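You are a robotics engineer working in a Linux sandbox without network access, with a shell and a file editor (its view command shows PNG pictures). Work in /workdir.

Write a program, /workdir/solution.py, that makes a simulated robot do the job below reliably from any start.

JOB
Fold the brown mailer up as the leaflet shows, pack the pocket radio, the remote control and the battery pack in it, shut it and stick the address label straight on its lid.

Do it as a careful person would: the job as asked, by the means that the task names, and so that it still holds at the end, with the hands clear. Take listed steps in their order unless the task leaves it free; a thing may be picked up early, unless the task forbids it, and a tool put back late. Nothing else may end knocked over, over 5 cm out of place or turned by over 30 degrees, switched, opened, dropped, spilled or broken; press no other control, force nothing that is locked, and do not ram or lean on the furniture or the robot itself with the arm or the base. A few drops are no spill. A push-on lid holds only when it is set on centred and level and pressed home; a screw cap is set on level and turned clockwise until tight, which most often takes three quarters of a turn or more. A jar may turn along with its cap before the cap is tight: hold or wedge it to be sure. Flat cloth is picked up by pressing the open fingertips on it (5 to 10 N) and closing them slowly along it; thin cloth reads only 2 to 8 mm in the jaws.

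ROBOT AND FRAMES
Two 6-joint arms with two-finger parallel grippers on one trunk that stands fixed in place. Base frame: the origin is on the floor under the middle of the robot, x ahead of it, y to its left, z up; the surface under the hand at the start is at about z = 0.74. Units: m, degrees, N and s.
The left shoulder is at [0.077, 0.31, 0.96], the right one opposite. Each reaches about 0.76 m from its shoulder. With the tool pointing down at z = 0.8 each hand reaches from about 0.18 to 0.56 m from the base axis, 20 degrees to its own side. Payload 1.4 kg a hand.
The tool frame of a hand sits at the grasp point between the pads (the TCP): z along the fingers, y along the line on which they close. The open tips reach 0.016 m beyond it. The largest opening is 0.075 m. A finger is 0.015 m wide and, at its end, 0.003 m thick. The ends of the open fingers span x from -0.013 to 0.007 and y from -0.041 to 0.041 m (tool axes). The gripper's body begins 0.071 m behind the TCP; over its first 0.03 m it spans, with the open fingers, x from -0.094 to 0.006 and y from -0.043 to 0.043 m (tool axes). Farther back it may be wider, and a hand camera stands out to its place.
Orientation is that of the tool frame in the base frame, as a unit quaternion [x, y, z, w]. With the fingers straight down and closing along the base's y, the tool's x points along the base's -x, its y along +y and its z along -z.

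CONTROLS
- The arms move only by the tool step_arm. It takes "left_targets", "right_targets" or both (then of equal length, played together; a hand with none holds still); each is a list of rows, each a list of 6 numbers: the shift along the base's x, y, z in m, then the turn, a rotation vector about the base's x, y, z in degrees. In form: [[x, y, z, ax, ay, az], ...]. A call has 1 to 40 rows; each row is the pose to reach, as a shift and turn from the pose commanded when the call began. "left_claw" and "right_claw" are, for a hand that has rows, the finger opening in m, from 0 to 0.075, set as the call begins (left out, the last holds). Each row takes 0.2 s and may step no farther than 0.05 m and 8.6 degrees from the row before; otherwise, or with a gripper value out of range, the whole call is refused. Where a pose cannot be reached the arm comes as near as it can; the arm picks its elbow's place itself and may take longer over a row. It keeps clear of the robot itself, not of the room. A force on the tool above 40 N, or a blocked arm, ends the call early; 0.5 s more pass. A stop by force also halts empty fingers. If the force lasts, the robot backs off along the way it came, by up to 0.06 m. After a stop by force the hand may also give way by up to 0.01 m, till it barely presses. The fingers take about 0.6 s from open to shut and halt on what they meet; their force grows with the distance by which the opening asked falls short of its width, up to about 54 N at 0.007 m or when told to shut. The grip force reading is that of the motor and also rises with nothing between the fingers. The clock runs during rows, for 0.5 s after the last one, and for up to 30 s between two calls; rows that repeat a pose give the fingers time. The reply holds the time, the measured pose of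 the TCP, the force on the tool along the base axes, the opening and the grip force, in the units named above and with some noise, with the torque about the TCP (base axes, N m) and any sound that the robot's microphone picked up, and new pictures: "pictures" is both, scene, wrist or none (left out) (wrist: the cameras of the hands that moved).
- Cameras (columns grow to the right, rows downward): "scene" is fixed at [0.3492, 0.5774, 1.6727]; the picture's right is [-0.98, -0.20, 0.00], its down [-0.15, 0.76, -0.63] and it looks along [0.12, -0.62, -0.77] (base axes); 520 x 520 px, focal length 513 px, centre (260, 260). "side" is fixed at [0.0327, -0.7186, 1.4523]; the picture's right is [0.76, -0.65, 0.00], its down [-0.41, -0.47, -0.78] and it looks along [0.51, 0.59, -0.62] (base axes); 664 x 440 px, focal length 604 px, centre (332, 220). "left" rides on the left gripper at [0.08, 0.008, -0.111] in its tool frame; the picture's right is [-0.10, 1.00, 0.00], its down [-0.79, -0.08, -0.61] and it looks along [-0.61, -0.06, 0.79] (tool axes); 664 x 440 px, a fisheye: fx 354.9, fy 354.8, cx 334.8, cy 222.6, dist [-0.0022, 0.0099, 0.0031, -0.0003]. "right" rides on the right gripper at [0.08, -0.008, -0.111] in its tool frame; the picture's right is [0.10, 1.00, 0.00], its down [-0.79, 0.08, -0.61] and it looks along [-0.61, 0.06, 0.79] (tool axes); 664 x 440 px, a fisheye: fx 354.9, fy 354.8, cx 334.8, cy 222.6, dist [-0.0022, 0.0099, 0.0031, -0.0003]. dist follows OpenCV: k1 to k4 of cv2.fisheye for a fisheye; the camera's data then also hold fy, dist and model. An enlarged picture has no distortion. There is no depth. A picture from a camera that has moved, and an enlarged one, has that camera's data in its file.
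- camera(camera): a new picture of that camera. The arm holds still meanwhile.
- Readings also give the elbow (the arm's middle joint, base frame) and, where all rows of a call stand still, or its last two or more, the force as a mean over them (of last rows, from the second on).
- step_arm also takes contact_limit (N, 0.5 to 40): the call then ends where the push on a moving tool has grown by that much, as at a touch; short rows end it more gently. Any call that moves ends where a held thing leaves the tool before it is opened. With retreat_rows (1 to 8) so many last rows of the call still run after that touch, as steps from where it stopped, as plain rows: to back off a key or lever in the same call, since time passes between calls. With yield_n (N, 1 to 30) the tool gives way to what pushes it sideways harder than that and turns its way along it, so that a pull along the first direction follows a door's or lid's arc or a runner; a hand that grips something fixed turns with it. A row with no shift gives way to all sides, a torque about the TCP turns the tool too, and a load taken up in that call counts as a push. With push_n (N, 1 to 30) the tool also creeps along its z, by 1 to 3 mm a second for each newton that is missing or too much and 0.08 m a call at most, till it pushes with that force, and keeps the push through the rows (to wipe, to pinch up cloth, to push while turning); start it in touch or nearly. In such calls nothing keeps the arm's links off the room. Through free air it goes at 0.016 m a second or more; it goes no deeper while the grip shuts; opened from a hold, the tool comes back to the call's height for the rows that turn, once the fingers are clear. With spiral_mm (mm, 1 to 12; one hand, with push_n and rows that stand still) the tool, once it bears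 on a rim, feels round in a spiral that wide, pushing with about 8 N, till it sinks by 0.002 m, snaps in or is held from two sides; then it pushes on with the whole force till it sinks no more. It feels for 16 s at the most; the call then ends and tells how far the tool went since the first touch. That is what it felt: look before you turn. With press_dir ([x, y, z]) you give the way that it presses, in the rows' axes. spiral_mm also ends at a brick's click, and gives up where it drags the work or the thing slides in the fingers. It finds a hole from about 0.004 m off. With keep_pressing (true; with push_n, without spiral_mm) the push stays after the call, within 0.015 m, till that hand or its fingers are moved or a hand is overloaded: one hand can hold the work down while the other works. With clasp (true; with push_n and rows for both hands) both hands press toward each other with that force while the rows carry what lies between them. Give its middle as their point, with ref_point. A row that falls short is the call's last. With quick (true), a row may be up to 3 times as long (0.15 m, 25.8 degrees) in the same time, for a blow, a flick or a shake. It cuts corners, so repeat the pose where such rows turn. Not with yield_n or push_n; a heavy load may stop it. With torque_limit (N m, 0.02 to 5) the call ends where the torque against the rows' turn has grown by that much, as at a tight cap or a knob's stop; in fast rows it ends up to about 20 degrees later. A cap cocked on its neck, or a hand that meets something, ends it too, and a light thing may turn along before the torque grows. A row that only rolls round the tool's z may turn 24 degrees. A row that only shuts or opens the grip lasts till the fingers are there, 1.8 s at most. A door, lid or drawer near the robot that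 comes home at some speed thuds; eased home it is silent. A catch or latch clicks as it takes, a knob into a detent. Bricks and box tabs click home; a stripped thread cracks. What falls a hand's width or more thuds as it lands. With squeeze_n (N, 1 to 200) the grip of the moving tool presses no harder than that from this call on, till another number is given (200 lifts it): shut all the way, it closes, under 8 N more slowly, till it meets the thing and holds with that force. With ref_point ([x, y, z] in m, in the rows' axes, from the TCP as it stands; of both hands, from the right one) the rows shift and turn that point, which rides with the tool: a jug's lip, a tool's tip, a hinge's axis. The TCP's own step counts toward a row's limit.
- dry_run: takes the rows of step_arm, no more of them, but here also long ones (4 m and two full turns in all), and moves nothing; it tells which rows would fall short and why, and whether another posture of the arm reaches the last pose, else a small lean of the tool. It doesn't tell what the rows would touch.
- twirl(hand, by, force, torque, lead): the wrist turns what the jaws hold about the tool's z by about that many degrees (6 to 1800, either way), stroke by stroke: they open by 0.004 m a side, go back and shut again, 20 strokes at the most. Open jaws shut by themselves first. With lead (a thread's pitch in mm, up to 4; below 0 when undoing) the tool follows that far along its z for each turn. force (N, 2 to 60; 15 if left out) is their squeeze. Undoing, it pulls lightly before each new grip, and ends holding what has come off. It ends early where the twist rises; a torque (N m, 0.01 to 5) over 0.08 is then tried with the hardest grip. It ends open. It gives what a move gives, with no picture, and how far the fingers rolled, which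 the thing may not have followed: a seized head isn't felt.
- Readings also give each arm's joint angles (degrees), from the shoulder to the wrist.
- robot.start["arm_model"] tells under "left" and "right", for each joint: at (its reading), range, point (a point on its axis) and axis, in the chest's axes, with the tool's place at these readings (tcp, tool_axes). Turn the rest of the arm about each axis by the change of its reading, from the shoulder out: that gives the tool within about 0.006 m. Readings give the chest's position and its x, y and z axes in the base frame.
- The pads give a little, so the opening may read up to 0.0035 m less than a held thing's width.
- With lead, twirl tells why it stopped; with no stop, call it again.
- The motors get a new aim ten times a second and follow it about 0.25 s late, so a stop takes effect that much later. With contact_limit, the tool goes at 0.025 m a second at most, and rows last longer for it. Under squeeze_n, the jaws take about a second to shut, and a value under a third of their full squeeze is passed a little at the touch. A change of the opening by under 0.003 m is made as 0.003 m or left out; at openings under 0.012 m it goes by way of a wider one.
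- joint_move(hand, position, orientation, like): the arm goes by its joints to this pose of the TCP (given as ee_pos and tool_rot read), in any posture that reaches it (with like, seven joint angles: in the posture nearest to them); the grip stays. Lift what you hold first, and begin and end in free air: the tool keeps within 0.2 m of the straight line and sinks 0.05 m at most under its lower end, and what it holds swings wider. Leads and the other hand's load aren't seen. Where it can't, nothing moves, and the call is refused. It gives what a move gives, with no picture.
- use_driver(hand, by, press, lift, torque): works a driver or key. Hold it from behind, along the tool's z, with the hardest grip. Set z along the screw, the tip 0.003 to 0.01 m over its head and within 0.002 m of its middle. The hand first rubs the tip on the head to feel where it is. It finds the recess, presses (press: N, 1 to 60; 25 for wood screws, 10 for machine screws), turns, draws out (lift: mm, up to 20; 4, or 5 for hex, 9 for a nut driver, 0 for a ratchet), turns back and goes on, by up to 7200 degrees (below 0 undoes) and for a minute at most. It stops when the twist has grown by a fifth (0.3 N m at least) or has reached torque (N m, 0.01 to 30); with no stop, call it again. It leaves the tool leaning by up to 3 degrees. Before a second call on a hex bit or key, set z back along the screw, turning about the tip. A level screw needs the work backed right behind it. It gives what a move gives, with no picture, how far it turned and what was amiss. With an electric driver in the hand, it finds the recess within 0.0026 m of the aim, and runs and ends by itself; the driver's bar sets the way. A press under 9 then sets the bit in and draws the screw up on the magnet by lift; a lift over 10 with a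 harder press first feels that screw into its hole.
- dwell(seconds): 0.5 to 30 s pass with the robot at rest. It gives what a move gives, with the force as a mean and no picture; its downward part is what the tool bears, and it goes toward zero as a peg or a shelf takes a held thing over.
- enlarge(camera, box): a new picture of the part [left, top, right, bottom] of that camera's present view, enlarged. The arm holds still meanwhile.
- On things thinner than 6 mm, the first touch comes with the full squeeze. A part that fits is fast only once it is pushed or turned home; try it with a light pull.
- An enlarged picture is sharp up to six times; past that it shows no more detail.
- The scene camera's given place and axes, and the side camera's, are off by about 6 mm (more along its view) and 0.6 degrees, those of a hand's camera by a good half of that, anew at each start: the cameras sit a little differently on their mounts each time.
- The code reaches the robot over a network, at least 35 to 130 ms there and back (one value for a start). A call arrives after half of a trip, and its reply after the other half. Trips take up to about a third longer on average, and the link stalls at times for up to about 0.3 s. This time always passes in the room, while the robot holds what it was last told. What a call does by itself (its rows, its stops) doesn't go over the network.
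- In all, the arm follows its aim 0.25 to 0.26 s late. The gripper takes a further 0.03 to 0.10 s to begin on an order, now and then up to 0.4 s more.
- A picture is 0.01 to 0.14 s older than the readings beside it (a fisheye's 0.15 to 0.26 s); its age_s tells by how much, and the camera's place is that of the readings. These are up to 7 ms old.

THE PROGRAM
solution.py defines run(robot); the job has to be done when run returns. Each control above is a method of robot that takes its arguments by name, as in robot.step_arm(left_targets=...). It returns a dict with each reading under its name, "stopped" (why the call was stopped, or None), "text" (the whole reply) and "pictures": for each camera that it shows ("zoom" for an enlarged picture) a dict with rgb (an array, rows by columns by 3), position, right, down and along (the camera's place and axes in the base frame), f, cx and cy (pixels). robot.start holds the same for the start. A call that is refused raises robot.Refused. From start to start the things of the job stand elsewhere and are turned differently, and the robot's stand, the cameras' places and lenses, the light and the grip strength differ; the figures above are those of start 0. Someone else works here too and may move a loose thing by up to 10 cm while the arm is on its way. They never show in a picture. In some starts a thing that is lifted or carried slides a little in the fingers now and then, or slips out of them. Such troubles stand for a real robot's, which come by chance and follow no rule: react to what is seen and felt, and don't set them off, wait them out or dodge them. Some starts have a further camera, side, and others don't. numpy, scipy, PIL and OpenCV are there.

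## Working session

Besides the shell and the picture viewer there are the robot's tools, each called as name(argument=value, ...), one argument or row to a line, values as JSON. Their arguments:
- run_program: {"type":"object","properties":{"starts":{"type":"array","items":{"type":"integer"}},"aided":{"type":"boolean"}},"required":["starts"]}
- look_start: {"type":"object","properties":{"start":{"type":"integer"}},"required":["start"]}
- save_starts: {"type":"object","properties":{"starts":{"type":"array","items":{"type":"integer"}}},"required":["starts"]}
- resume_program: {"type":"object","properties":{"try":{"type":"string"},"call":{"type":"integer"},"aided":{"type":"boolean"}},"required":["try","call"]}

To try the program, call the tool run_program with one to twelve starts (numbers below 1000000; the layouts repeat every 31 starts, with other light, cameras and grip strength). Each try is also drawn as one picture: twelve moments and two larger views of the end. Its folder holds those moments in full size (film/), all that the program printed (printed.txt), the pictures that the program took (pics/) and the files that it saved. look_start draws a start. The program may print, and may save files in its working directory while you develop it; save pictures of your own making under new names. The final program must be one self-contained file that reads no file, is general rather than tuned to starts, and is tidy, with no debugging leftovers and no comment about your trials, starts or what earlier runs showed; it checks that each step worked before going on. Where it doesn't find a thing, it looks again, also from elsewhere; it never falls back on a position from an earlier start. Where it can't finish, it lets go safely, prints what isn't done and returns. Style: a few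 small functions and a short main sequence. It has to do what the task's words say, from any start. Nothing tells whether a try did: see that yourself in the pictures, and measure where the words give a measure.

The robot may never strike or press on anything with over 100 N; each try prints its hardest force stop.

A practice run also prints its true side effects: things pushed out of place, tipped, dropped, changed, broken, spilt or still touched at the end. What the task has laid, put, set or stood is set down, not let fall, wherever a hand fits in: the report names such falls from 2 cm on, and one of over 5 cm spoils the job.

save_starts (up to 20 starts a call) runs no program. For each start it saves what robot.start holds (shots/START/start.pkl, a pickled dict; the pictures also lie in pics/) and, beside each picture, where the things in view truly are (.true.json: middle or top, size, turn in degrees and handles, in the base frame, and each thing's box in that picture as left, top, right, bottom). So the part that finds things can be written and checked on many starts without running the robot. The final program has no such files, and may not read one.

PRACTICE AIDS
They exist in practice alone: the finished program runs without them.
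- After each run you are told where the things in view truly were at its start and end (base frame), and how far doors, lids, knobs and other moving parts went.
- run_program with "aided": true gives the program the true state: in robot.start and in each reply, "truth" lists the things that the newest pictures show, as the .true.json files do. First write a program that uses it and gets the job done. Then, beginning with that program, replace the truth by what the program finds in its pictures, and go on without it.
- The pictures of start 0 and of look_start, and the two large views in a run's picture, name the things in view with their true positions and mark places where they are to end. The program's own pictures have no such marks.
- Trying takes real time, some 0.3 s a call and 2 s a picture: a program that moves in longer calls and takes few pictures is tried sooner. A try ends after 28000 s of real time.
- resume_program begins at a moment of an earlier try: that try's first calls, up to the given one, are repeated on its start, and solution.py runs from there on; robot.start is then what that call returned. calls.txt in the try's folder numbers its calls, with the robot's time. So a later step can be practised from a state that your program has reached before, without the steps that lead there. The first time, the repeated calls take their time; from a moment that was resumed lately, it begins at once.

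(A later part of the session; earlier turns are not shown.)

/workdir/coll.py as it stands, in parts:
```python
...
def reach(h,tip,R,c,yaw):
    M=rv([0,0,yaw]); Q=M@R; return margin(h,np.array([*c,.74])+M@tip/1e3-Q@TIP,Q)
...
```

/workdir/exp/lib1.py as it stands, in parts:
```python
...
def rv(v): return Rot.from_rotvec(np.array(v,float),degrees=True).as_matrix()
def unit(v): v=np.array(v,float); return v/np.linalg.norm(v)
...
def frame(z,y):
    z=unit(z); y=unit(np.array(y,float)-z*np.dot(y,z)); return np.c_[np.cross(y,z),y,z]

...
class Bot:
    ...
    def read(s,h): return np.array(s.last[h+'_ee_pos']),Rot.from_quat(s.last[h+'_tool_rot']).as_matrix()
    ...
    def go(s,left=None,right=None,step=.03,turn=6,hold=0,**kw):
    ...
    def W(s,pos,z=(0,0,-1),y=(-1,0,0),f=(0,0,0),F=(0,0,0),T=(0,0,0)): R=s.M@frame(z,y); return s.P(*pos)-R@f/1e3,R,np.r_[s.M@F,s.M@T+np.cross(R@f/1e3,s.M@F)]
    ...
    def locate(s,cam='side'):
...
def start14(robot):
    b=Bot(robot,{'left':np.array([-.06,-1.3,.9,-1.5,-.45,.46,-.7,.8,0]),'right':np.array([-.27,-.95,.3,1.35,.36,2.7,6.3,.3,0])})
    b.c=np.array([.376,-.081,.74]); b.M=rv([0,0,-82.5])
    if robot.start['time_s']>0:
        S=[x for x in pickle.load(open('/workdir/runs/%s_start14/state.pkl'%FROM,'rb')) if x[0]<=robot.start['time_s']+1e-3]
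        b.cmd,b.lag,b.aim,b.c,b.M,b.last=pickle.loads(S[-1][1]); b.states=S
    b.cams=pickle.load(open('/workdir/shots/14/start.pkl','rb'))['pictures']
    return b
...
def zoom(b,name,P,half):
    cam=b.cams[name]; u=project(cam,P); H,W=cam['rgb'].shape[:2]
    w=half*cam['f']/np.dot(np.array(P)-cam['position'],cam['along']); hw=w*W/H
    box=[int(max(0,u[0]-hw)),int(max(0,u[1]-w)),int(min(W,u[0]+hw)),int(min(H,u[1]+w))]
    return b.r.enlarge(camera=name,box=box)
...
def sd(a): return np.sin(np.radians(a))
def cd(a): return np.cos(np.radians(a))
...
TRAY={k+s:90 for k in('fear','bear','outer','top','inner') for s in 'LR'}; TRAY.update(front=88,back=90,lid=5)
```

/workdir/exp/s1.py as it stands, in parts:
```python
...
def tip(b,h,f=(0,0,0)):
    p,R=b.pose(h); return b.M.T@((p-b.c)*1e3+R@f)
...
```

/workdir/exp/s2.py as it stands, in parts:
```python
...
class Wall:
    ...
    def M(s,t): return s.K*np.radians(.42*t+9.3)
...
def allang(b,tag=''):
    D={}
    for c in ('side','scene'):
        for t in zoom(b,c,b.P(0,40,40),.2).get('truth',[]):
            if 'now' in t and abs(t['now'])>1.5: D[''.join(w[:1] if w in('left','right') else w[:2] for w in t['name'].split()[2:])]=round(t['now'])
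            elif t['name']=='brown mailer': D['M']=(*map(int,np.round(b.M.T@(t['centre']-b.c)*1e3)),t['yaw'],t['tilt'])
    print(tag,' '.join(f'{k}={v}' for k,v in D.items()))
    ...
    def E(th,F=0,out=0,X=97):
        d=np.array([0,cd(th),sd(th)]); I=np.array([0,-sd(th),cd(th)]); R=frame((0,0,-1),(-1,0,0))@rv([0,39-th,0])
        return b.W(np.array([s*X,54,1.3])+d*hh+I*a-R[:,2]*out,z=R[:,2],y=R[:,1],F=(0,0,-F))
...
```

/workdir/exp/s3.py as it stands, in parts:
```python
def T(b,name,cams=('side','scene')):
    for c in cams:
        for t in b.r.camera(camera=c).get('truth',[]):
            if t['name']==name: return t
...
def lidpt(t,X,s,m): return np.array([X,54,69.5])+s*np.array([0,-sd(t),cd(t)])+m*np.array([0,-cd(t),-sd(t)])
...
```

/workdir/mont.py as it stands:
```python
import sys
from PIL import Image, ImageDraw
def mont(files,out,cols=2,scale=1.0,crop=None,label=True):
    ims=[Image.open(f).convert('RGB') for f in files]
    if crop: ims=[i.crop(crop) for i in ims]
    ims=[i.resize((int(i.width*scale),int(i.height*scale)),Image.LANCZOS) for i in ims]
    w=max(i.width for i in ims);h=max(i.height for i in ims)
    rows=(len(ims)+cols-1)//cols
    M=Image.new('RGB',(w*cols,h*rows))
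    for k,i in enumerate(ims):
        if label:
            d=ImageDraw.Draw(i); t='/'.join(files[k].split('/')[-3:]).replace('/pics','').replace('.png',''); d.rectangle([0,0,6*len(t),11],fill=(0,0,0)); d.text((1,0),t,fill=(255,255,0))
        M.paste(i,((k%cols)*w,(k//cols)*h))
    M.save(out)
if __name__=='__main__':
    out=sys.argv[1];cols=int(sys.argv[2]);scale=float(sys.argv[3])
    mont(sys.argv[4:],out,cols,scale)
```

```bash
cd /workdir; grep -h "tufl" runs/0[3-8]*/printed.txt | cut -c1-150 | head -40; python3 mont.py v/a.png 3 0.62 $(ls runs/086_start14/pics/*zoom.png | sed -n '9p;11p;13p;15p;17p;19p')
```

```text
on [ 16. -53. 178.] [-87. -23.  92.]  M=(-2, 9, 5, -88.0, 2) lliwi=93 tufl=-2 lwato=92 linwa=87 louwa=90 li=41 frwa=89 rliwi=88 bawa=91 rwato=86
(50, 85) [ 24. -43. 102.] [17. 37. 47.]  M=(3, -27, 1, -83.0, 0) bawa=91 li=19 rliwi=80 frwa=89 rwato=86 tufl=-3 rinwa=94 rouwa=90 lliwi=80 lwato=92 l
(47, 114) [ 23. -29.  96.] [17. 36. 48.]  M=(3, -30, 2, -83.0, 0) bawa=91 li=17 rliwi=79 rwato=86 frwa=89 rinwa=94 tufl=-9 rouwa=90 lwato=92 lliwi=56
(68, 112) [ 15. -15.  68.] [17. 37. 50.]  M=(1, -37, 4, -87.0, 2) bawa=91 li=14 rwato=86 frwa=89 rinwa=94 rouwa=90 rliwi=53 lwato=92 tufl=-4 louwa=90 
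down [  7. -97.  68.] [0. 0. 0.] [-199.   49.  139.]  M=(0, -7, 26, -90.0, 27) tufl=3 frwa=89 li=87 rwato=85 rliwi=89 rinwa=94 rouwa=90 bawa=91 lliwi=
stop [  8. -97.  67.] [0. 0. 0.] [14. 57. 47.]  M=(0, -7, 26, -90.0, 27) tufl=2 bawa=91 frwa=89 li=88 rwato=85 rliwi=89 rinwa=94 rouwa=90 lliwi=89 lwa
(76, 40) [ 14. -87.  77.] [-3. -4.  0.] [17. 47. 45.]  M=(1, -6, 22, -90.0, 23) bawa=91 tufl=2 li=85 frwa=89 rwato=85 rliwi=89 rinwa=94 rouwa=90 lliwi
(72, 16) [  7. -90. 108.] [0. 0. 0.] [ 0. 58. 48.]  M=(0, -2, 2, -92.0, 0) tufl=2 bawa=91 li=76 frwa=89 lliwi=89 linwa=87 lwato=92 louwa=90 rliwi=89 r
(76, 40) [ 10. -84.  79.] [0. 0. 0.] [ 1. 54. 48.]  M=(1, -4, 1, -92.0, 0) tufl=2 bawa=91 li=88 frwa=90 lliwi=89 linwa=87 lwato=92 louwa=90 rfrea=90 r
```

View /workdir/v/a.png

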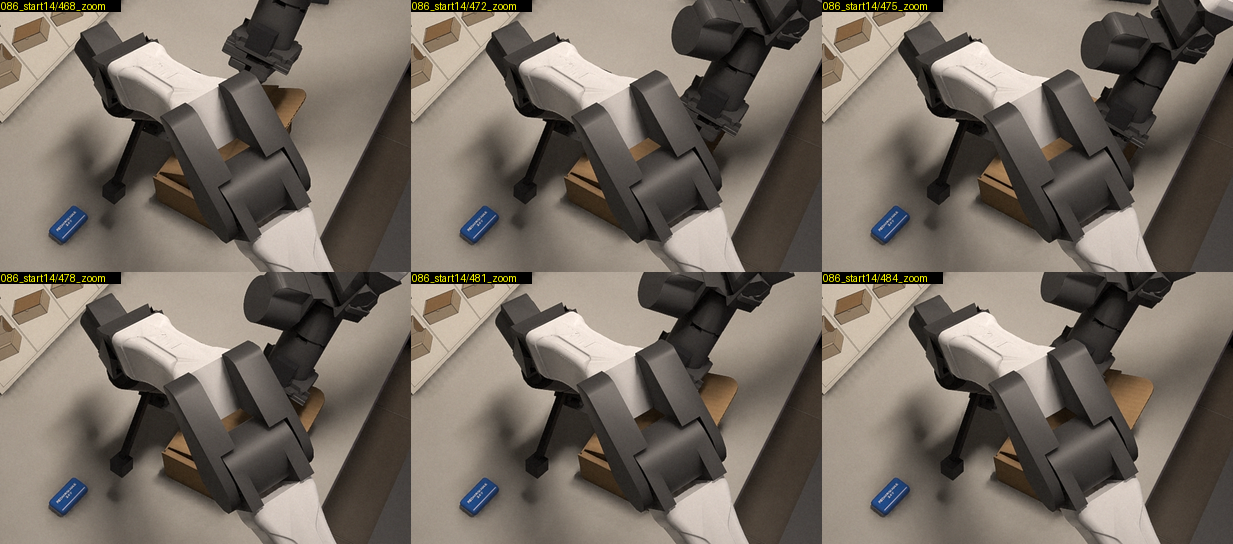

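```bash
cd /workdir; grep -n "" runs/086_start14/calls.txt | sed -n '392,420p' | cut -c1-40 | tr '\n' ';'; cat >> exp/s3.py <<'E'
def flap2(b,h,X=8,d=50,roll=14):
    o='left' if h=='right' else 'right'; sg=1 if h=='right' else -1; W=b.W
    def H(sg,pitch,roll=0): R=rv([roll,0,0])@frame((0,0,-1),(0,-sg,0))@rv([0,pitch,0]); return dict(z=R[:,2],y=R[:,1])
    def P(t,ph,off=0,k=0):
        a=t+ph; u=np.array([0,-sd(a),cd(a)]); n=np.array([0,cd(a),sd(a)]); N=.4*np.radians(.47*ph+4)/(d/1e3)
        return W(lidpt(t,sg*X,105,0)+u*d+n*(4+off),F=k*(-n*N-u*N*.3),**H(sg,-35,roll))
    def show(tag): print(tag,np.round(tip(b,h)),np.round(b.M.T@b.last[h+'_ft_force']),np.round(tip(b,o)),end=' '); allang(b)
    p,Q,F=b.aim[o]
    for seg in (((57,0),(70,2),(80,4),(88,8)),((88,20),(88,32)),((87,45),(85,60)),((82,72),(78,81)),((72,88),(64,95)),((57,100),(52,108)),((50,114),),((55,114),(61,112))):
        way=[P(t,ph,0,1) for t,ph in seg]; b.ang=dict(TRAY,lid=seg[-1][0],flap=seg[-1][1],wingL=88,wingR=88)
        b.go(**{h:way,o:[(p,Q,np.r_[-b.M[:,1]*.7*(way[-1][2][:3]@b.M[:,1]),0,0,0])]},step=.005,hold=1); show((seg[-1],np.round(b.M.T@(way[-1][0]-b.c)*1e3)[1:].tolist()))
    b.go(**{h:[P(61,112,22)],o:[(p,Q,F*0)]},step=.008,hold=5); show('rest')
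E
cat > exp/e40.py <<'E'
FROM='086'
def run(robot):
    b=start14(robot); flap2(b,'right')
E
```

```text
392:392 485.1 s step_arm;393:393 490.9 s step_arm;394:394 491.0 s enlarge;395:395 491.1 s enlarge;396:396 494.4 s step_arm;397:397 494.5 s enlarge;398:398 494.6 s enlarge;399:399 494.6 s enlarge;400:400 494.7 s enlarge;401:401 497.1 s step_arm;402:402 498.8 s step_arm;403:403 498.9 s enlarge;404:404 498.9 s enlarge;405:405 504.0 s step_arm;406:406 504.0 s enlarge;407:407 504.1 s enlarge;408:408 506.3 s step_arm;409:409 506.3 s enlarge;410:410 506.4 s enlarge;411:411 508.2 s step_arm;412:412 508.2 s enlarge;413:413 508.3 s enlarge;414:414 510.3 s step_arm;415:415 510.3 s enlarge;416:416 510.4 s enlarge;417:417 512.0 s step_arm;418:418 512.1 s enlarge;419:419 512.1 s enlarge;420:420 513.9 s step_arm;
```

```bash
cd /workdir; ./mk e40 402
```

```text
flap2 544 n=31 lfing:back=0@0 lfing:lid=1@0 rfing:flap=1@29
flap2 544 n=7 lfing:back=0@0 lfing:lid=1@0 rfing:flap=1@5
flap2 544 n=5 lfing:back=0@0 lfing:lid=1@0 rfing:flap=1@3
flap2 544 n=5 lfing:back=0@0 lfing:lid=1@0 rfing:flap=1@2
flap2 544 n=7 lfing:back=0@0 lfing:lid=1@0 rhand:lid=2@0 rhand:flap=2@0 rfing:flap=1@2 rfing:front=1@5
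flap2 544 n=6 lfing:back=0@0 lfing:lid=1@0 rhand:lid=9@0 rhand:flap=9@0 rfing:flap=1@4
flap2 544 n=3 lfing:back=0@0 lfing:lid=1@0 lhand:lid=11@0 rfing:flap=1@1
flap2 544 n=6 lfing:back=0@0 lfing:lid=1@0 rfing:lid=2@0 rfing:flap=0@0
flap2 545 n=8 lfing:back=0@0 lfing:lid=1@0 rfing:front=1@0
dry ok 27 calls
```

resume_program(
  try="runs/086_start14",
  call=402,
  aided=true,
)

```text
start 14: the program ran to its end; ended at 521 s after 27 calls; force stops 0; side effects: ml box lid is still touched; picture: runs/087_start14/film.png
truly, at the start (base frame, m): brown mailer middle [0.376, -0.081, 0.741], turned -82.0 degrees; pocket radio middle [0.334, 0.216, 0.748], turned -82.0 degrees; brown mailer inside top [0.38, -0.08, 0.743], turned -82.0 degrees; remote control middle [0.462, 0.275, 0.748], turned -116.0 degrees; battery pack middle [0.545, 0.192, 0.748], turned -96.0 degrees; address label middle [0.449, -0.428, 0.815], turned -71.0 degrees; brown mailer front wall middle [0.289, -0.093, 0.741], turned to 0.0 degrees (shut 90.0, open 0.0); brown mailer right front ear middle [0.306, -0.21, 0.741], turned to -0.0 degrees (shut 90.0, open 0.0); brown mailer right outer wall middle [0.393, -0.212, 0.741], turned to -0.0 degrees (shut 90.0, open 0.0); brown mailer left front ear middle [0.274, 0.025, 0.741], turned to -0.0 degrees (shut 90.0, open 0.0); brown mailer right wall top middle [0.398, -0.249, 0.741], turned to 0.0 degrees (shut 90.0, open 0.0); brown mailer back wall middle [0.463, -0.069, 0.741], turned to -0.0 degrees (shut 90.0, open 0.0); brown mailer left outer wall middle [0.358, 0.05, 0.741], turned to -0.0 degrees (shut 90.0, open 0.0); brown mailer right back ear middle [0.477, -0.187, 0.741], turned to 0.0 degrees (shut 90.0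, open 0.0); brown mailer right inner wall middle [0.403, -0.286, 0.741], turned to 0.0 degrees (shut 90.0, open 0.0); brown mailer left wall top middle [0.353, 0.087, 0.741], turned to 0.0 degrees (shut 90.0, open 0.0)
truly, at the end (base frame, m): brown mailer middle [0.368, -0.002, 0.741], turned -90.0 degrees; brown mailer inside top [0.372, -0.002, 0.743], turned -90.0 degrees; remote control middle [0.366, 0.009, 0.751], turned -91.0 degrees; battery pack middle [0.566, 0.188, 0.748], turned -98.0 degrees; address label middle [0.449, -0.428, 0.815], turned -71.0 degrees; brown mailer lid middle [0.37, -0.002, 0.823], turned to 73.6 degrees (shut 90.0, open 0.0); brown mailer back wall middle [0.421, -0.003, 0.776], turned to 91.1 degrees (shut 90.0, open 0.0); brown mailer tuck flap middle [0.29, -0.002, 0.831], turned to 26.0 degrees (shut 90.0, open 0.0); brown mailer front wall middle [0.314, -0.002, 0.775], turned to 90.8 degrees (shut 90.0, open 0.0); brown mailer right lid wing middle [0.363, -0.09, 0.799], turned to 88.8 degrees (shut 90.0, open 0.0); brown mailer right wall top middle [0.367, -0.098, 0.81], turned to 85.4 degrees (shut 90.0, open 0.0); brown mailer left lid wing middle [0.364, 0.085, 0.799], turned to 88.8 degrees (shut 90.0, open 0.0); brown mailer left wall top middle [0.368, 0.093, 0.809], turned to 92.2 degrees (shut 90.0, open 0.0); brown mailer right inner wall middle [0.367, -0.094, 0.777], turned to 94.0 degrees (shut 90.0, open 0.0); brown mailer right outer wall middle [0.367, -0.101, 0.776], turned to 89.6 degrees (shut 90.0, open 0.0); brown mailer left outer wall middle [0.368, 0.096, 0.776], turned to 89.6 degrees (shut 90.0, open 0.0)
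truly, parts that move: brown mailer front wall turns from 90 (shut) to 0 (open) degrees: 0 at the start, 0 to 91.2 on the way, 90.8 at the end; brown mailer right front ear turns from 90 (shut) to 0 (open) degrees: -0 at the start, -0 to 89.5 on the way, 89.5 at the end; brown mailer right outer wall turns from 90 (shut) to 0 (open) degrees: -0 at the start, -0 to 89.6 on the way, 89.6 at the end; brown mailer left front ear turns from 90 (shut) to 0 (open) degrees: -0 at the start, -0 to 89.5 on the way, 89.5 at the end; brown mailer right wall top turns from 90 (shut) to 0 (open) degrees: 0 at the start, 0 to 85.4 on the way, 85.4 at the end; brown mailer back wall turns from 90 (shut) to 0 (open) degrees: -0 at the start, -0 to 91.1 on the way, 91.1 at the end; brown mailer left outer wall turns from 90 (shut) to 0 (open) degrees: -0 at the start, -0 to 89.6 on the way, 89.6 at the end; brown mailer right back ear turns from 90 (shut) to 0 (open) degrees: 0 at the start, 0 to 0 on the way, 0 at the end
((88, 8), [-101.0, 72.0]) [  5. -97.  75.] [1. 1. 4.] [ 0. 58. 48.]  M=(0, -2, 2, -92.0, 0) tufl=6 bawa=91 li=88 frwa=90 lliwi=89 linwa=87 lwato=92 louwa=90 rfrea=90 rliwi=89
((88, 32), [-96.0, 52.0]) [  7. -90.  57.] [ 1. -3.  7.] [ 0. 57. 48.]  M=(0, -2, 2, -92.0, 0) tufl=34 bawa=91 frwa=91 li=87 lliwi=89 linwa=87 lwato=92 rfrea=90 louwa=90 rliwi=89
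((85, 60), [-83.0, 40.0]) [  2. -82.  48.] [ 2. -6.  7.] [ 1. 59. 48.]  M=(1, 0, 2, -93.0, 0) tufl=51 bawa=91 frwa=91 li=86 lliwi=89 linwa=87 lwato=92 rfrea=90 louwa=90 rliwi=89 lfrea=90
((78, 81), [-70.0, 46.0]) [  3. -71.  52.] [ 0. -7.  1.] [ 3. 62. 49.]  M=(3, 6, 2, -93.0, 1) tufl=53 bawa=91 frwa=91 li=86 lliwi=89 linwa=87 lwato=92 rfrea=90 louwa=90 rliwi=89 rinwa=94
((64, 95), [-62.0, 70.0]) [ 10. -40.  82.] [ 1. -2. -1.] [ 2. 57. 49.]  M=(6, -1, 2, -88.0, 0) bawa=91 tufl=26 li=86 frwa=91 lliwi=89 rwato=85 rliwi=89 lwato=92 linwa=87 rfrea=90 louwa=90
((52, 108), [-50.0, 89.0]) [ 14. -10. 106.] [ 1. -1. -2.] [ 5. 39. 49.]  M=(8, -17, 1, -88.0, 0) bawa=91 li=71 tufl=26 rliwi=89 rwato=85 frwa=91 lliwi=89 linwa=87 lwato=92 louwa=90
((50, 114), [-44.0, 90.0]) [ 13.  -1. 111.] [ 2. -3.  0.] [ 3. 32. 48.]  M=(8, -25, 1, -86.0, 0) bawa=91 li=70 tufl=26 rliwi=89 rwato=85 lliwi=89 linwa=87 lwato=92 louwa=90 frwa=91
((61, 112), [-48.0, 71.0]) [ 8. -2. 99.] [ 0. -0.  2.] [ 4. 32. 48.]  M=(8, -25, 1, -86.0, 0) li=70 bawa=91 rliwi=89 tufl=26 rwato=85 lliwi=89 frwa=91 linwa=87 lwato=92 rinwa=94
rest [ -2. -54.  92.] [-1.  1.  2.] [ 4. 53. 50.]  M=(3, -51, 1, -90.0, 0) li=74 bawa=91 tufl=26 frwa=91 rliwi=89 rwato=85 lliwi=89 lwato=92 rinwa=94 rouwa=90
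```

```bash
cd /workdir; cat > /tmp/p.py <<'E'
import sys; sys.path.insert(0,'/workdir')
from coll import *
def lidpt(t,X,s,m): return np.array([X,54,69.5])+s*np.array([0,-sd(t),cd(t)])+m*np.array([0,-cd(t),-sd(t)])
def PF(t,ph,p,cam,d=28,X=68):
    a=t+ph; u=np.array([0,-sd(a),cd(a)]); Xv=np.array([1.,0,0])
    z=-Xv*cd(p)-u*sd(p); x=cam*(u*cd(p)-Xv*sd(p))
    return lidpt(t,X,105,0)+u*d,frame(z,np.cross(z,x))
path=[(30,0),(35,20),(40,40),(45,60),(48,80),(48,100),(50,112),(62,108)]
out=[]
for cx in (.36,.40,.44):
 for cy in (-.05,.03,.1):
  for yaw in (-90,-105,-120,-135):
   for p in (-30,-20,-10,0):
    for cam in (1,-1):
      m=[reach('right',*PF(t,ph,p,cam),(cx,cy),yaw) for t,ph in path]
      out.append((round(min(m)),cx,cy,yaw,p,cam,np.round(m).astype(int).tolist()))
out.sort(reverse=True)
for p in (-30,-20,-10,0):
  for o in [o for o in out if o[4]==p][:6]: print(o)
E
python3 /tmp/p.py
```

```text
(-41, 0.44, 0.1, -135, -30, 1, [-41, -31, -12, 14, 35, 43, 44, 44])
(-47, 0.4, 0.1, -135, -30, 1, [-47, -37, -18, 8, 30, 36, 37, 38])
(-49, 0.44, 0.1, -135, -30, -1, [-44, -35, -20, -1, -13, -31, -43, -49])
(-49, 0.4, 0.1, -120, -30, 1, [-49, -37, -14, 20, 41, 41, 39, 37])
(-50, 0.4, 0.1, -135, -30, -1, [-50, -41, -25, -7, -11, -29, -40, -46])
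(-51, 0.44, 0.1, -120, -30, 1, [-51, -31, -8, 27, 38, 50, 47, 44])
(-35, 0.44, 0.1, -135, -20, 1, [-35, -26, -13, 3, 18, 28, 31, 29])
(-41, 0.4, 0.1, -135, -20, 1, [-41, -33, -20, -3, 13, 24, 28, 26])
(-42, 0.4, 0.1, -120, -20, 1, [-42, -30, -14, 5, 20, 29, 31, 26])
(-44, 0.44, 0.1, -120, -20, 1, [-44, -24, -8, 12, 27, 34, 36, 31])
(-44, 0.36, 0.1, -135, -20, -1, [-42, -35, -27, -17, -9, -25, -38, -44])
(-45, 0.44, 0.03, -135, -20, 1, [-45, -37, -22, -3, 13, 23, 25, 22])
(-32, 0.4, 0.1, -135, -10, 1, [-32, -27, -20, -11, -3, 3, 6, 3])
(-33, 0.44, 0.1, -135, -10, 1, [-33, -21, -14, -5, 2, 8, 10, 7])
(-36, 0.44, 0.03, -135, -10, 1, [-36, -31, -23, -14, -7, -1, 1, -4])
(-36, 0.4, 0.1, -120, -10, 1, [-36, -24, -16, -7, 0, 5, 6, 1])
(-37, 0.44, 0.1, -120, -10, 1, [-37, -17, -9, 0, 7, 11, 12, 7])
(-37, 0.36, 0.1, -120, -10, 1, [-37, -31, -23, -14, -6, 0, 1, -4])
(-32, 0.44, 0.1, -90, 0, 1, [-32, -7, 9, 8, 7, 7, 5, 0])
(-32, 0.44, 0.1, -105, 0, 1, [-32, -7, -2, -3, -3, -3, -4, -10])
(-32, 0.44, 0.1, -120, 0, 1, [-32, -10, -10, -10, -10, -10, -11, -15])
(-32, 0.44, 0.1, -135, 0, 1, [-32, -13, -13, -12, -12, -11, -11, -14])
(-32, 0.44, 0.03, -90, 0, 1, [-32, -7, 5, 4, 3, 3, 1, -4])
(-32, 0.44, 0.03, -105, 0, 1, [-32, -7, -7, -8, -9, -9, -10, -16])
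```

```bash
cd /workdir; cat >> exp/s3.py <<'E'
def ang(b,name):
    for c in ('side','scene'):
        for t in zoom(b,c,b.P(0,0,60),.2).get('truth',[]):
            if t['name']=='brown mailer '+name: return t['now']
    return 0
def flap2(b,h,X=0,d=50):
    o='left' if h=='right' else 'right'; sg=1 if h=='right' else -1; W=b.W
    def H(pitch,roll=0): R=rv([roll,0,0])@frame((0,0,-1),(0,-sg,0))@rv([0,pitch,0]); return dict(z=R[:,2],y=R[:,1])
    def P(t,ph,off=0,k=0,d=d,rest=0,roll=14,fr=.3):
        a=t+ph; u=np.array([0,-sd(a),cd(a)]); n=np.array([0,cd(a),sd(a)]); N=.45*np.radians(np.clip(ph-rest,0,.47*ph+4))/(d/1e3)
        return W(lidpt(t,sg*X,105,0)+u*d+n*(3+off),F=k*(-n*N-u*N*fr),**H(-25,roll))
    def show(tag): print(tag,np.round(tip(b,h)),np.round(b.M.T@b.last[h+'_ft_force']),np.round(tip(b,o)),end=' '); allang(b)
    p,Q,F=b.aim[o]
    def go(way,t,ph,**k):
        b.ang=dict(TRAY,lid=t,flap=ph,wingL=88,wingR=88)
        b.go(**{h:way,o:[(p,Q,np.r_[-b.M[:,1]*.7*(way[-1][2][:3]@b.M[:,1]),0,0,0])]},**dict(dict(step=.005,hold=1),**k)); show((t,ph,np.round(b.M.T@(way[-1][0]-b.c)*1e3)[1:].tolist()))
    go([P(t,ph,0,1) for t,ph in ((57,0),(70,2),(80,4),(88,8),(88,20),(88,32),(87,46))],87,46,step=.008,hold=8)
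    go([P(88,22),P(70,22),P(60,20,12),W((sg*X,-122,150),**H(-25,5))],60,24,step=.012)
    t,ph=ang(b,'lid'),ang(b,'tuck flap'); E=lidpt(t,0,105,0)+62*np.array([0,-sd(t+ph),cd(t+ph)])
    def PE(Y,z,k=1,off=0):
        r=np.hypot(Y-54,z-69.5); ph_=np.degrees(np.arccos(np.clip((r*r-105**2-62**2)/(2*105*62),-1,1))); arm=105*62*sd(ph_)/r
        Fm=.45*np.radians(np.clip(ph_-ph,0,.47*ph_+4))/(arm/1e3); roll=np.interp(Y,[-90,-38],[4,20])
        return W((sg*X,Y-3.5-off+11*sd(roll),z-11),F=k*Fm*unit([0,54-Y,69.5-z]),**H(-25,roll))
    go([PE(E[1],E[2]+25,0,12),PE(E[1],E[2],0,12),PE(E[1],E[2],0)],t,ph,step=.01)
    Z=lambda Y:np.interp(Y,[E[1],-62,-36],[E[2],86,85])
    for Ys,t_,ph_ in (((E[1]+4,-88),62,60),((-80,-72),58,83),((-62,-52),52,103),((-44,-36),45,120)):
        go([PE(Y,Z(Y)) for Y in Ys],t_,ph_,hold=8 if ph_==120 else 1)
    go([PE(Y,Z(Y),k) for Y,k in ((-52,.6),(-72,.3),(-90,0),(-105,0))],55,60,step=.008)
    t,ph=ang(b,'lid'),ang(b,'tuck flap'); print(t,ph)
    G=lambda t_,ph_,off=0,k=1:P(t_,ph_,off,k,d=32,rest=ph,roll=22,fr=np.clip((32+105*cd(ph_))/(105*sd(ph_)),-.3,.6))
    go([W((sg*X,-105,140),**H(-25,15)),G(t,ph,10,0),G(t,ph,0,0)],t,ph,step=.01)
    for seg in (((t,70),(t-2,82)),((50,95),(48,105),(48,113)),((58,113),(67,110))): go([G(*x) for x in seg],*seg[-1])
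    go([G(67,110,25,0)],67,105,step=.008,hold=5)
E
./mk e40 402
```

```text
flap2 562 n=34 lfing:back=0@0 lfing:lid=1@0 rfing:flap=2@25
flap2 563 n=15 lfing:back=0@0 lfing:lid=1@0 rfing:flap=0@0 rhand:flap=1@0
/workdir/solution.py:567: RuntimeWarning: invalid value encountered in scalar divide
  Fm=.45*np.radians(np.clip(ph_-ph,0,.47*ph_+4))/(arm/1e3); roll=np.interp(Y,[-90,-38],[4,20])
flap2 569 n=26 lfing:back=0@0 lfing:lid=1@0 lhand:lid=0@0 lhand:flap=1@0 larm:lid=13@0 larm:flap=1@0 LR=6@24 rfing:flap=1@24
numpy/linalg/_linalg.py:2431: RuntimeWarning: invalid value encountered in det
  r = _umath_linalg.det(a, signature=signature)
Traceback (most recent call last):
  File "/workdir/dry.py", line 51, in <module>
    with contextlib.redirect_stdout(io.StringIO()): runpy.run_path('/workdir/solution.py')['run'](r)
                                                    ~~~~~~~~~~~~~~~~~~~~~~~~~~~~~~~~~~~~~~~~~~~~~^^^
  File "/workdir/solution.py", line 581, in run
    b=start14(robot); flap2(b,'right')
                      ~~~~~^^^^^^^^^^^
  File "/workdir/solution.py", line 569, in flap2
    go([PE(E[1],E[2]+25,0,12),PE(E[1],E[2],0,12),PE(E[1],E[2],0)],t,ph,step=.01)
    ~~^^^^^^^^^^^^^^^^^^^^^^^^^^^^^^^^^^^^^^^^^^^^^^^^^^^^^^^^^^^^^^^^^^^^^^^^^^
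  File "/workdir/solution.py", line 561, in go
    b.go(**{h:way,o:[(p,Q,np.r_[-b.M[:,1]*.7*(way[-1][2][:3]@b.M[:,1]),0,0,0])]},**dict(dict(step=.005,hold=1),**k)); show((t,ph,np.round(b.M.T@(way[-1][0]-b.c)*1e3)[1:].tolist()))
    ~~~~^^^^^^^^^^^^^^^^^^^^^^^^^^^^^^^^^^^^^^^^^^^^^^^^^^^^^^^^^^^^^^^^^^^^^^^^^^^^^^^^^^^^^^^^^^^^^^^^^^^^^^^^^^^^
  File "/workdir/solution.py", line 53, in go
    k[h+'_targets']=[[*map(float,q-p),*map(float,Rot.from_matrix(Q@R.T).as_rotvec(degrees=True))] for q,Q in C[h][a:a+40]]
                                                 ~~~~~~~~~~~~~~~^^^^^^^
  File "scipy/spatial/transform/_rotation.pyx", line 1159, in scipy.spatial.transform._rotation.Rotation.from_matrix
numpy.linalg.LinAlgError: SVD did not converge
```

```bash
cd /workdir; python3 - <<'E'
s=open('exp/s3.py').read()
s=s.replace("def ang(b,name):","def ang(b,name,df):").replace("    return 0\ndef flap2","    return df\ndef flap2")
s=s.replace("t,ph=ang(b,'lid'),ang(b,'tuck flap'); E=","t,ph=ang(b,'lid',62),ang(b,'tuck flap',24); E=").replace("t,ph=ang(b,'lid'),ang(b,'tuck flap'); print","t,ph=ang(b,'lid',55),ang(b,'tuck flap',62); print")
open('exp/s3.py','w').write(s)
E
./mk e40 402 | sed 's/lfing:back=0@0 lfing:lid=1@0//'
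```

```text
flap2 562 n=34  rfing:flap=2@25
flap2 563 n=15  rfing:flap=0@0 rhand:flap=1@0
/workdir/solution.py:567: RuntimeWarning: invalid value encountered in scalar divide
  Fm=.45*np.radians(np.clip(ph_-ph,0,.47*ph_+4))/(arm/1e3); roll=np.interp(Y,[-90,-38],[4,20])
flap2 569 n=8  rfing:flap=1@6
numpy/linalg/_linalg.py:2431: RuntimeWarning: invalid value encountered in det
  r = _umath_linalg.det(a, signature=signature)
Traceback (most recent call last):
  File "/workdir/dry.py", line 51, in <module>
    with contextlib.redirect_stdout(io.StringIO()): runpy.run_path('/workdir/solution.py')['run'](r)
                                                    ~~~~~~~~~~~~~~~~~~~~~~~~~~~~~~~~~~~~~~~~~~~~~^^^
  File "/workdir/solution.py", line 581, in run
    b=start14(robot); flap2(b,'right')
                      ~~~~~^^^^^^^^^^^
  File "/workdir/solution.py", line 569, in flap2
    go([PE(E[1],E[2]+25,0,12),PE(E[1],E[2],0,12),PE(E[1],E[2],0)],t,ph,step=.01)
    ~~^^^^^^^^^^^^^^^^^^^^^^^^^^^^^^^^^^^^^^^^^^^^^^^^^^^^^^^^^^^^^^^^^^^^^^^^^^
  File "/workdir/solution.py", line 561, in go
    b.go(**{h:way,o:[(p,Q,np.r_[-b.M[:,1]*.7*(way[-1][2][:3]@b.M[:,1]),0,0,0])]},**dict(dict(step=.005,hold=1),**k)); show((t,ph,np.round(b.M.T@(way[-1][0]-b.c)*1e3)[1:].tolist()))
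    ~~~~^^^^^^^^^^^^^^^^^^^^^^^^^^^^^^^^^^^^^^^^^^^^^^^^^^^^^^^^^^^^^^^^^^^^^^^^^^^^^^^^^^^^^^^^^^^^^^^^^^^^^^^^^^^^
  File "/workdir/solution.py", line 53, in go
    k[h+'_targets']=[[*map(float,q-p),*map(float,Rot.from_matrix(Q@R.T).as_rotvec(degrees=True))] for q,Q in C[h][a:a+40]]
                                                 ~~~~~~~~~~~~~~~^^^^^^^
  File "scipy/spatial/transform/_rotation.pyx", line 1159, in scipy.spatial.transform._rotation.Rotation.from_matrix
numpy.linalg.LinAlgError: SVD did not converge
```

```bash
cd /workdir; sed -i 's|arm=105\*62\*sd(ph_)/r|arm=105*62*max(.3,sd(ph_))/r|' exp/s3.py; sed -i 's/tail -30/grep -v "^ \\|Warning" | tail -30/' mk; ./mk e40 402 | sed 's/lfing:back=0@0 lfing:lid=1@0//'
```

```text
flap2 562 n=34  rfing:flap=2@25
flap2 563 n=15  rfing:flap=0@0 rhand:flap=1@0
flap2 569 n=8  rfing:flap=1@6
flap2 572 n=6 
flap2 572 n=7  rfing:flap=1@5
flap2 572 n=7  rfing:flap=0@5
flap2 572 n=12  lhand:lid=6@0 rhand:lid=6@3 rhand:flap=6@3 rfing:flap=0@3
flap2 573 n=14  rfing:flap=0@2
flap2 576 n=10  rfing:flap=1@8
flap2 577 n=4  rfing:flap=2@1
flap2 577 n=6  lhand:lid=9@0 rfing:flap=1@4
flap2 577 n=9  rfing:lid=1@0 rfing:flap=0@3
flap2 578 n=9  rfing:flap=2@0
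dry ok 47 calls
```

resume_program(
  try="runs/086_start14",
  call=402,
  aided=true,
)

```text
start 14: the program ran to its end; ended at 537 s after 43 calls; force stops 0; side effects: none; picture: runs/088_start14/film.png
truly, at the start (base frame, m): brown mailer middle [0.376, -0.081, 0.741], turned -82.0 degrees; pocket radio middle [0.334, 0.216, 0.748], turned -82.0 degrees; brown mailer inside top [0.38, -0.08, 0.743], turned -82.0 degrees; remote control middle [0.462, 0.275, 0.748], turned -116.0 degrees; battery pack middle [0.545, 0.192, 0.748], turned -96.0 degrees; address label middle [0.449, -0.428, 0.815], turned -71.0 degrees; brown mailer front wall middle [0.289, -0.093, 0.741], turned to 0.0 degrees (shut 90.0, open 0.0); brown mailer right front ear middle [0.306, -0.21, 0.741], turned to -0.0 degrees (shut 90.0, open 0.0); brown mailer right outer wall middle [0.393, -0.212, 0.741], turned to -0.0 degrees (shut 90.0, open 0.0); brown mailer left front ear middle [0.274, 0.025, 0.741], turned to -0.0 degrees (shut 90.0, open 0.0); brown mailer right wall top middle [0.398, -0.249, 0.741], turned to 0.0 degrees (shut 90.0, open 0.0); brown mailer back wall middle [0.463, -0.069, 0.741], turned to -0.0 degrees (shut 90.0, open 0.0); brown mailer left outer wall middle [0.358, 0.05, 0.741], turned to -0.0 degrees (shut 90.0, open 0.0); brown mailer right back ear middle [0.477, -0.187, 0.741], turned to 0.0 degrees (shut 90.0, open 0.0); brown mailer right inner wall middle [0.403, -0.286, 0.741], turned to 0.0 degrees (shut 90.0, open 0.0); brown mailer left wall top middle [0.353, 0.087, 0.741], turned to 0.0 degrees (shut 90.0, open 0.0)
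truly, at the end (base frame, m): brown mailer middle [0.417, -0.008, 0.741], turned -85.0 degrees; pocket radio middle [0.421, 0.003, 0.766], turned -87.0 degrees; brown mailer inside top [0.421, -0.008, 0.743], turned -85.0 degrees; remote control middle [0.414, 0.005, 0.751], turned -85.0 degrees; battery pack middle [0.566, 0.188, 0.748], turned -98.0 degrees; address label middle [0.449, -0.428, 0.815], turned -71.0 degrees; brown mailer back wall middle [0.471, -0.003, 0.776], turned to 90.4 degrees (shut 90.0, open 0.0); brown mailer tuck flap middle [0.371, -0.012, 0.864], turned to 79.8 degrees (shut 90.0, open 0.0); brown mailer front wall middle [0.364, -0.013, 0.775], turned to 90.6 degrees (shut 90.0, open 0.0); brown mailer lid middle [0.433, -0.007, 0.846], turned to 45.6 degrees (shut 90.0, open 0.0); brown mailer left back ear middle [0.439, 0.089, 0.774], turned to 89.5 degrees (shut 90.0, open 0.0); brown mailer left lid wing middle [0.408, 0.079, 0.828], turned to 88.2 degrees (shut 90.0, open 0.0); brown mailer left wall top middle [0.409, 0.087, 0.809], turned to 92.2 degrees (shut 90.0, open 0.0); brown mailer left inner wall middle [0.409, 0.083, 0.776], turned to 87.2 degrees (shut 90.0, open 0.0); brown mailer left outer wall middle [0.409, 0.09, 0.776], turned to 89.6 degrees (shut 90.0, open 0.0); brown mailer right lid wing middle [0.423, -0.096, 0.828], turned to 88.2 degrees (shut 90.0, open 0.0)
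truly, parts that move: brown mailer front wall turns from 90 (shut) to 0 (open) degrees: 0 at the start, 0 to 91.2 on the way, 90.6 at the end; brown mailer right front ear turns from 90 (shut) to 0 (open) degrees: -0 at the start, -0 to 89.5 on the way, 89.5 at the end; brown mailer right outer wall turns from 90 (shut) to 0 (open) degrees: -0 at the start, -0 to -0 on the way, -0 at the end; brown mailer left front ear turns from 90 (shut) to 0 (open) degrees: -0 at the start, -0 to -0 on the way, -0 at the end; brown mailer right wall top turns from 90 (shut) to 0 (open) degrees: 0 at the start, 0 to 85.4 on the way, 85.4 at the end; brown mailer back wall turns from 90 (shut) to 0 (open) degrees: -0 at the start, -0 to 91.1 on the way, 90.4 at the end; brown mailer left outer wall turns from 90 (shut) to 0 (open) degrees: -0 at the start, -0 to 89.6 on the way, 89.6 at the end; brown mailer right back ear turns from 90 (shut) to 0 (open) degrees: 0 at the start, 0 to 0 on the way, 0 at the end
 -7, 2, -93.0, 0) tufl=46 bawa=91 frwa=91 li=87 lbaea=90 lliwi=89 linwa=87 lwato=92 louwa=90 rfrea=90 rliwi=89 rinwa=94
(60, 24, [-122.0, 150.0]) [   0. -123.  151.] [-0. -0. -2.] [ 2. 55. 49.]  M=(2, -6, 1, -93.0, 0) bawa=91 li=66 tufl=23 lbaea=90 lliwi=89 lwato=92 linwa=87 louwa=90 frwa=91 rliwi=89 rinwa=94 rwato=85
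(66.2, 22.8, [-107.0, 102.0]) [   3. -113.  100.] [ 3. -3. -0.] [ 2. 55. 49.]  M=(2, -5, 1, -92.0, 0) bawa=91 tufl=23 li=66 lbaea=90 frwa=91 lliwi=89 lwato=92 linwa=87 louwa=90 rliwi=89 rinwa=94 rwato=85
(62, 60, [-91.0, 92.0]) [ 14. -96.  85.] [ 4. -8.  2.] [ 4. 60. 50.]  M=(6, 4, 1, -89.0, 0) bawa=91 tufl=42 li=64 frwa=91 lbaea=90 lliwi=89 lwato=92 linwa=87 louwa=90 rliwi=89 rinwa=94 rwato=85
(58, 83, [-74.0, 81.0]) [ 18. -81.  74.] [ 1. -6.  2.] [ 4. 64. 50.]  M=(6, 9, 1, -87.0, 0) bawa=91 tufl=61 li=62 frwa=91 lbaea=90 lliwi=89 lwato=92 linwa=87 louwa=90 rliwi=89 rinwa=94 rwato=85
(52, 103, [-53.0, 75.0]) [ 14. -42.  74.] [ 0. -3.  1.] [ 4. 64. 51.]  M=(7, 8, 1, -87.0, 0) bawa=91 tufl=105 frwa=91 li=47 lbaea=90 rliwi=88 lliwi=88 lwato=92 linwa=87 rfrea=90 rwato=85 louwa=90
(45, 120, [-36.0, 74.0]) [ 13. -22.  74.] [ 1. -4.  0.] [ 2. 58. 50.]  M=(7, 3, 1, -85.0, 0) bawa=91 tufl=127 frwa=91 li=41 rliwi=88 lbaea=90 rwato=85 lliwi=88 rfrea=90 lwato=92 rinwa=94 linwa=87
(55, 60, [-108.0, 102.0]) [  -1. -109.  101.] [-2.  2. -0.] [ 2. 62. 51.]  M=(5, 4, 1, -86.0, 0) bawa=90 li=41 tufl=70 lbaea=90 frwa=91 lliwi=88 lwato=92 linwa=87 louwa=90 rliwi=88 rinwa=94 rwato=85
41.2 69.5
(41.2, 69.5, [-46.0, 140.0]) [ -1. -46. 140.] [-0. -1.  2.] [ 2. 61. 51.]  M=(5, 4, 1, -86.0, 0) tufl=70 bawa=90 li=41 lbaea=90 lliwi=88 lwato=92 linwa=87 louwa=90 frwa=91 rliwi=88 rinwa=94 rwato=85
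(39.2, 82, [-41.0, 137.0]) [  1. -41. 134.] [ 1. -3.  1.] [ 2. 59. 51.]  M=(6, 3, 1, -86.0, 0) tufl=82 bawa=90 li=42 lbaea=90 lliwi=88 lwato=92 linwa=87 frwa=91 louwa=90 rliwi=88 rinwa=94 rwato=85
(48, 113, [-37.0, 110.0]) [ 11. -23. 108.] [ 2. -6.  1.] [ 3. 52. 50.]  M=(8, -3, 2, -85.0, 0) tufl=135 bawa=90 li=45 frwa=91 rliwi=88 lbaea=90 lliwi=88 lwato=92 linwa=87 rwato=85 louwa=90 rinwa=94
(67, 110, [-47.0, 79.0]) [ 11. -19.  91.] [ 1. -3.  2.] [ 4. 51. 50.]  M=(8, -4, 1, -85.0, 0) tufl=141 bawa=90 li=45 frwa=91 rliwi=88 lliwi=88 lbaea=90 rwato=85 lwato=92 linwa=87 louwa=90 rinwa=94
(67, 105, [-72.0, 80.0]) [ -0. -72.  80.] [-0.  1. -2.] [ 2. 57. 51.]  M=(7, -2, 1, -85.0, 0) bawa=90 tufl=80 frwa=91 li=46 lbaea=90 lliwi=88 lwato=92 linwa=87 louwa=90 rliwi=88 rinwa=94 rwato=85
```

```bash
cd /workdir; tail -4 runs/088_start14/calls.txt; cat >> exp/s3.py <<'E'
def tuck(b,h,t,ph0,X=0,d=38):
    o='left' if h=='right' else 'right'; sg=1 if h=='right' else -1; W=b.W; D=np.zeros(3)
    def H(pitch,roll=0): R=rv([roll,0,0])@frame((0,0,-1),(0,-sg,0))@rv([0,pitch,0]); return dict(z=R[:,2],y=R[:,1])
    def P(t,ph,off=0,k=1):
        a=t+ph; u=np.array([0,-sd(a),cd(a)]); n=np.array([0,cd(a),sd(a)]); N=.15*np.radians(max(0,ph-ph0))/(d/1e3)
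        return W(lidpt(t,sg*X,105,0)+u*d+n*(3+off),F=-k*n*N,**H(-25,20))
    def show(tag): print(tag,np.round(tip(b,h)),np.round(tip(b,o)),end=' '); allang(b)
    def go(way,t,ph,**k):
        b.ang=dict(TRAY,lid=t,flap=ph,wingL=88,wingR=88)
        b.go(**{h:way},**dict(dict(step=.005,hold=1),**k)); show((t,ph,np.round(b.M.T@(way[-1][0]-b.c)*1e3)[1:].tolist()))
    go([W((sg*X,-85,125),**H(-25,20)),P(t,ph0,10),P(t,ph0,0)],t,ph0,step=.01)
    for seg in (((48,95),(50,113)),((57,113),),((64,111),)): go([P(*x) for x in seg],*seg[-1])
    go([P(64,111,25,0)],64,105,step=.008,hold=5)
    L=lambda t,off=0,F=0:W(lidpt(t,sg*X,88,-4-off),F=(0,0,-F),**H(-25,8))
    go([W((sg*X,-75,150),**H(-25,12)),L(62,15)],64,105,step=.02)
    go([L(70,0,1),L(80,0,2),L(90,0,3)],90,90,step=.006); go([L(90,0,10)],90,90,hold=10)
    go([L(90),L(90,50)],90,90,step=.01,hold=10)
E
cat > exp/e41.py <<'E'
FROM='088'
def run(robot):
    b=start14(robot); b.locate(); tuck(b,'right',46,80)
E
./mk e41 $(grep step_arm runs/088_start14/calls.txt | tail -1 | cut -d' ' -f1) | sed 's/lfing:back=0@0 lfing:lid=1@0//'
```

```text
442 534.9 s enlarge
443 537.3 s step_arm
444 537.4 s enlarge
445 537.4 s enlarge
tuck 589 n=10 rfing:flap=2@8
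tuck 590 n=7 rfing:flap=1@5
tuck 590 n=4 rfing:flap=1@0
tuck 590 n=4 rfing:flap=1@0
tuck 591 n=9 rfing:flap=1@0
tuck 593 n=9 LR=17@7
tuck 594 n=12 LR=16@0 rfing:lid=2@10
tuck 594 n=12 rfing:lid=2@0 LR=24@0
tuck 595 n=18 rfing:lid=2@0 LR=24@0
dry ok 29 calls
```

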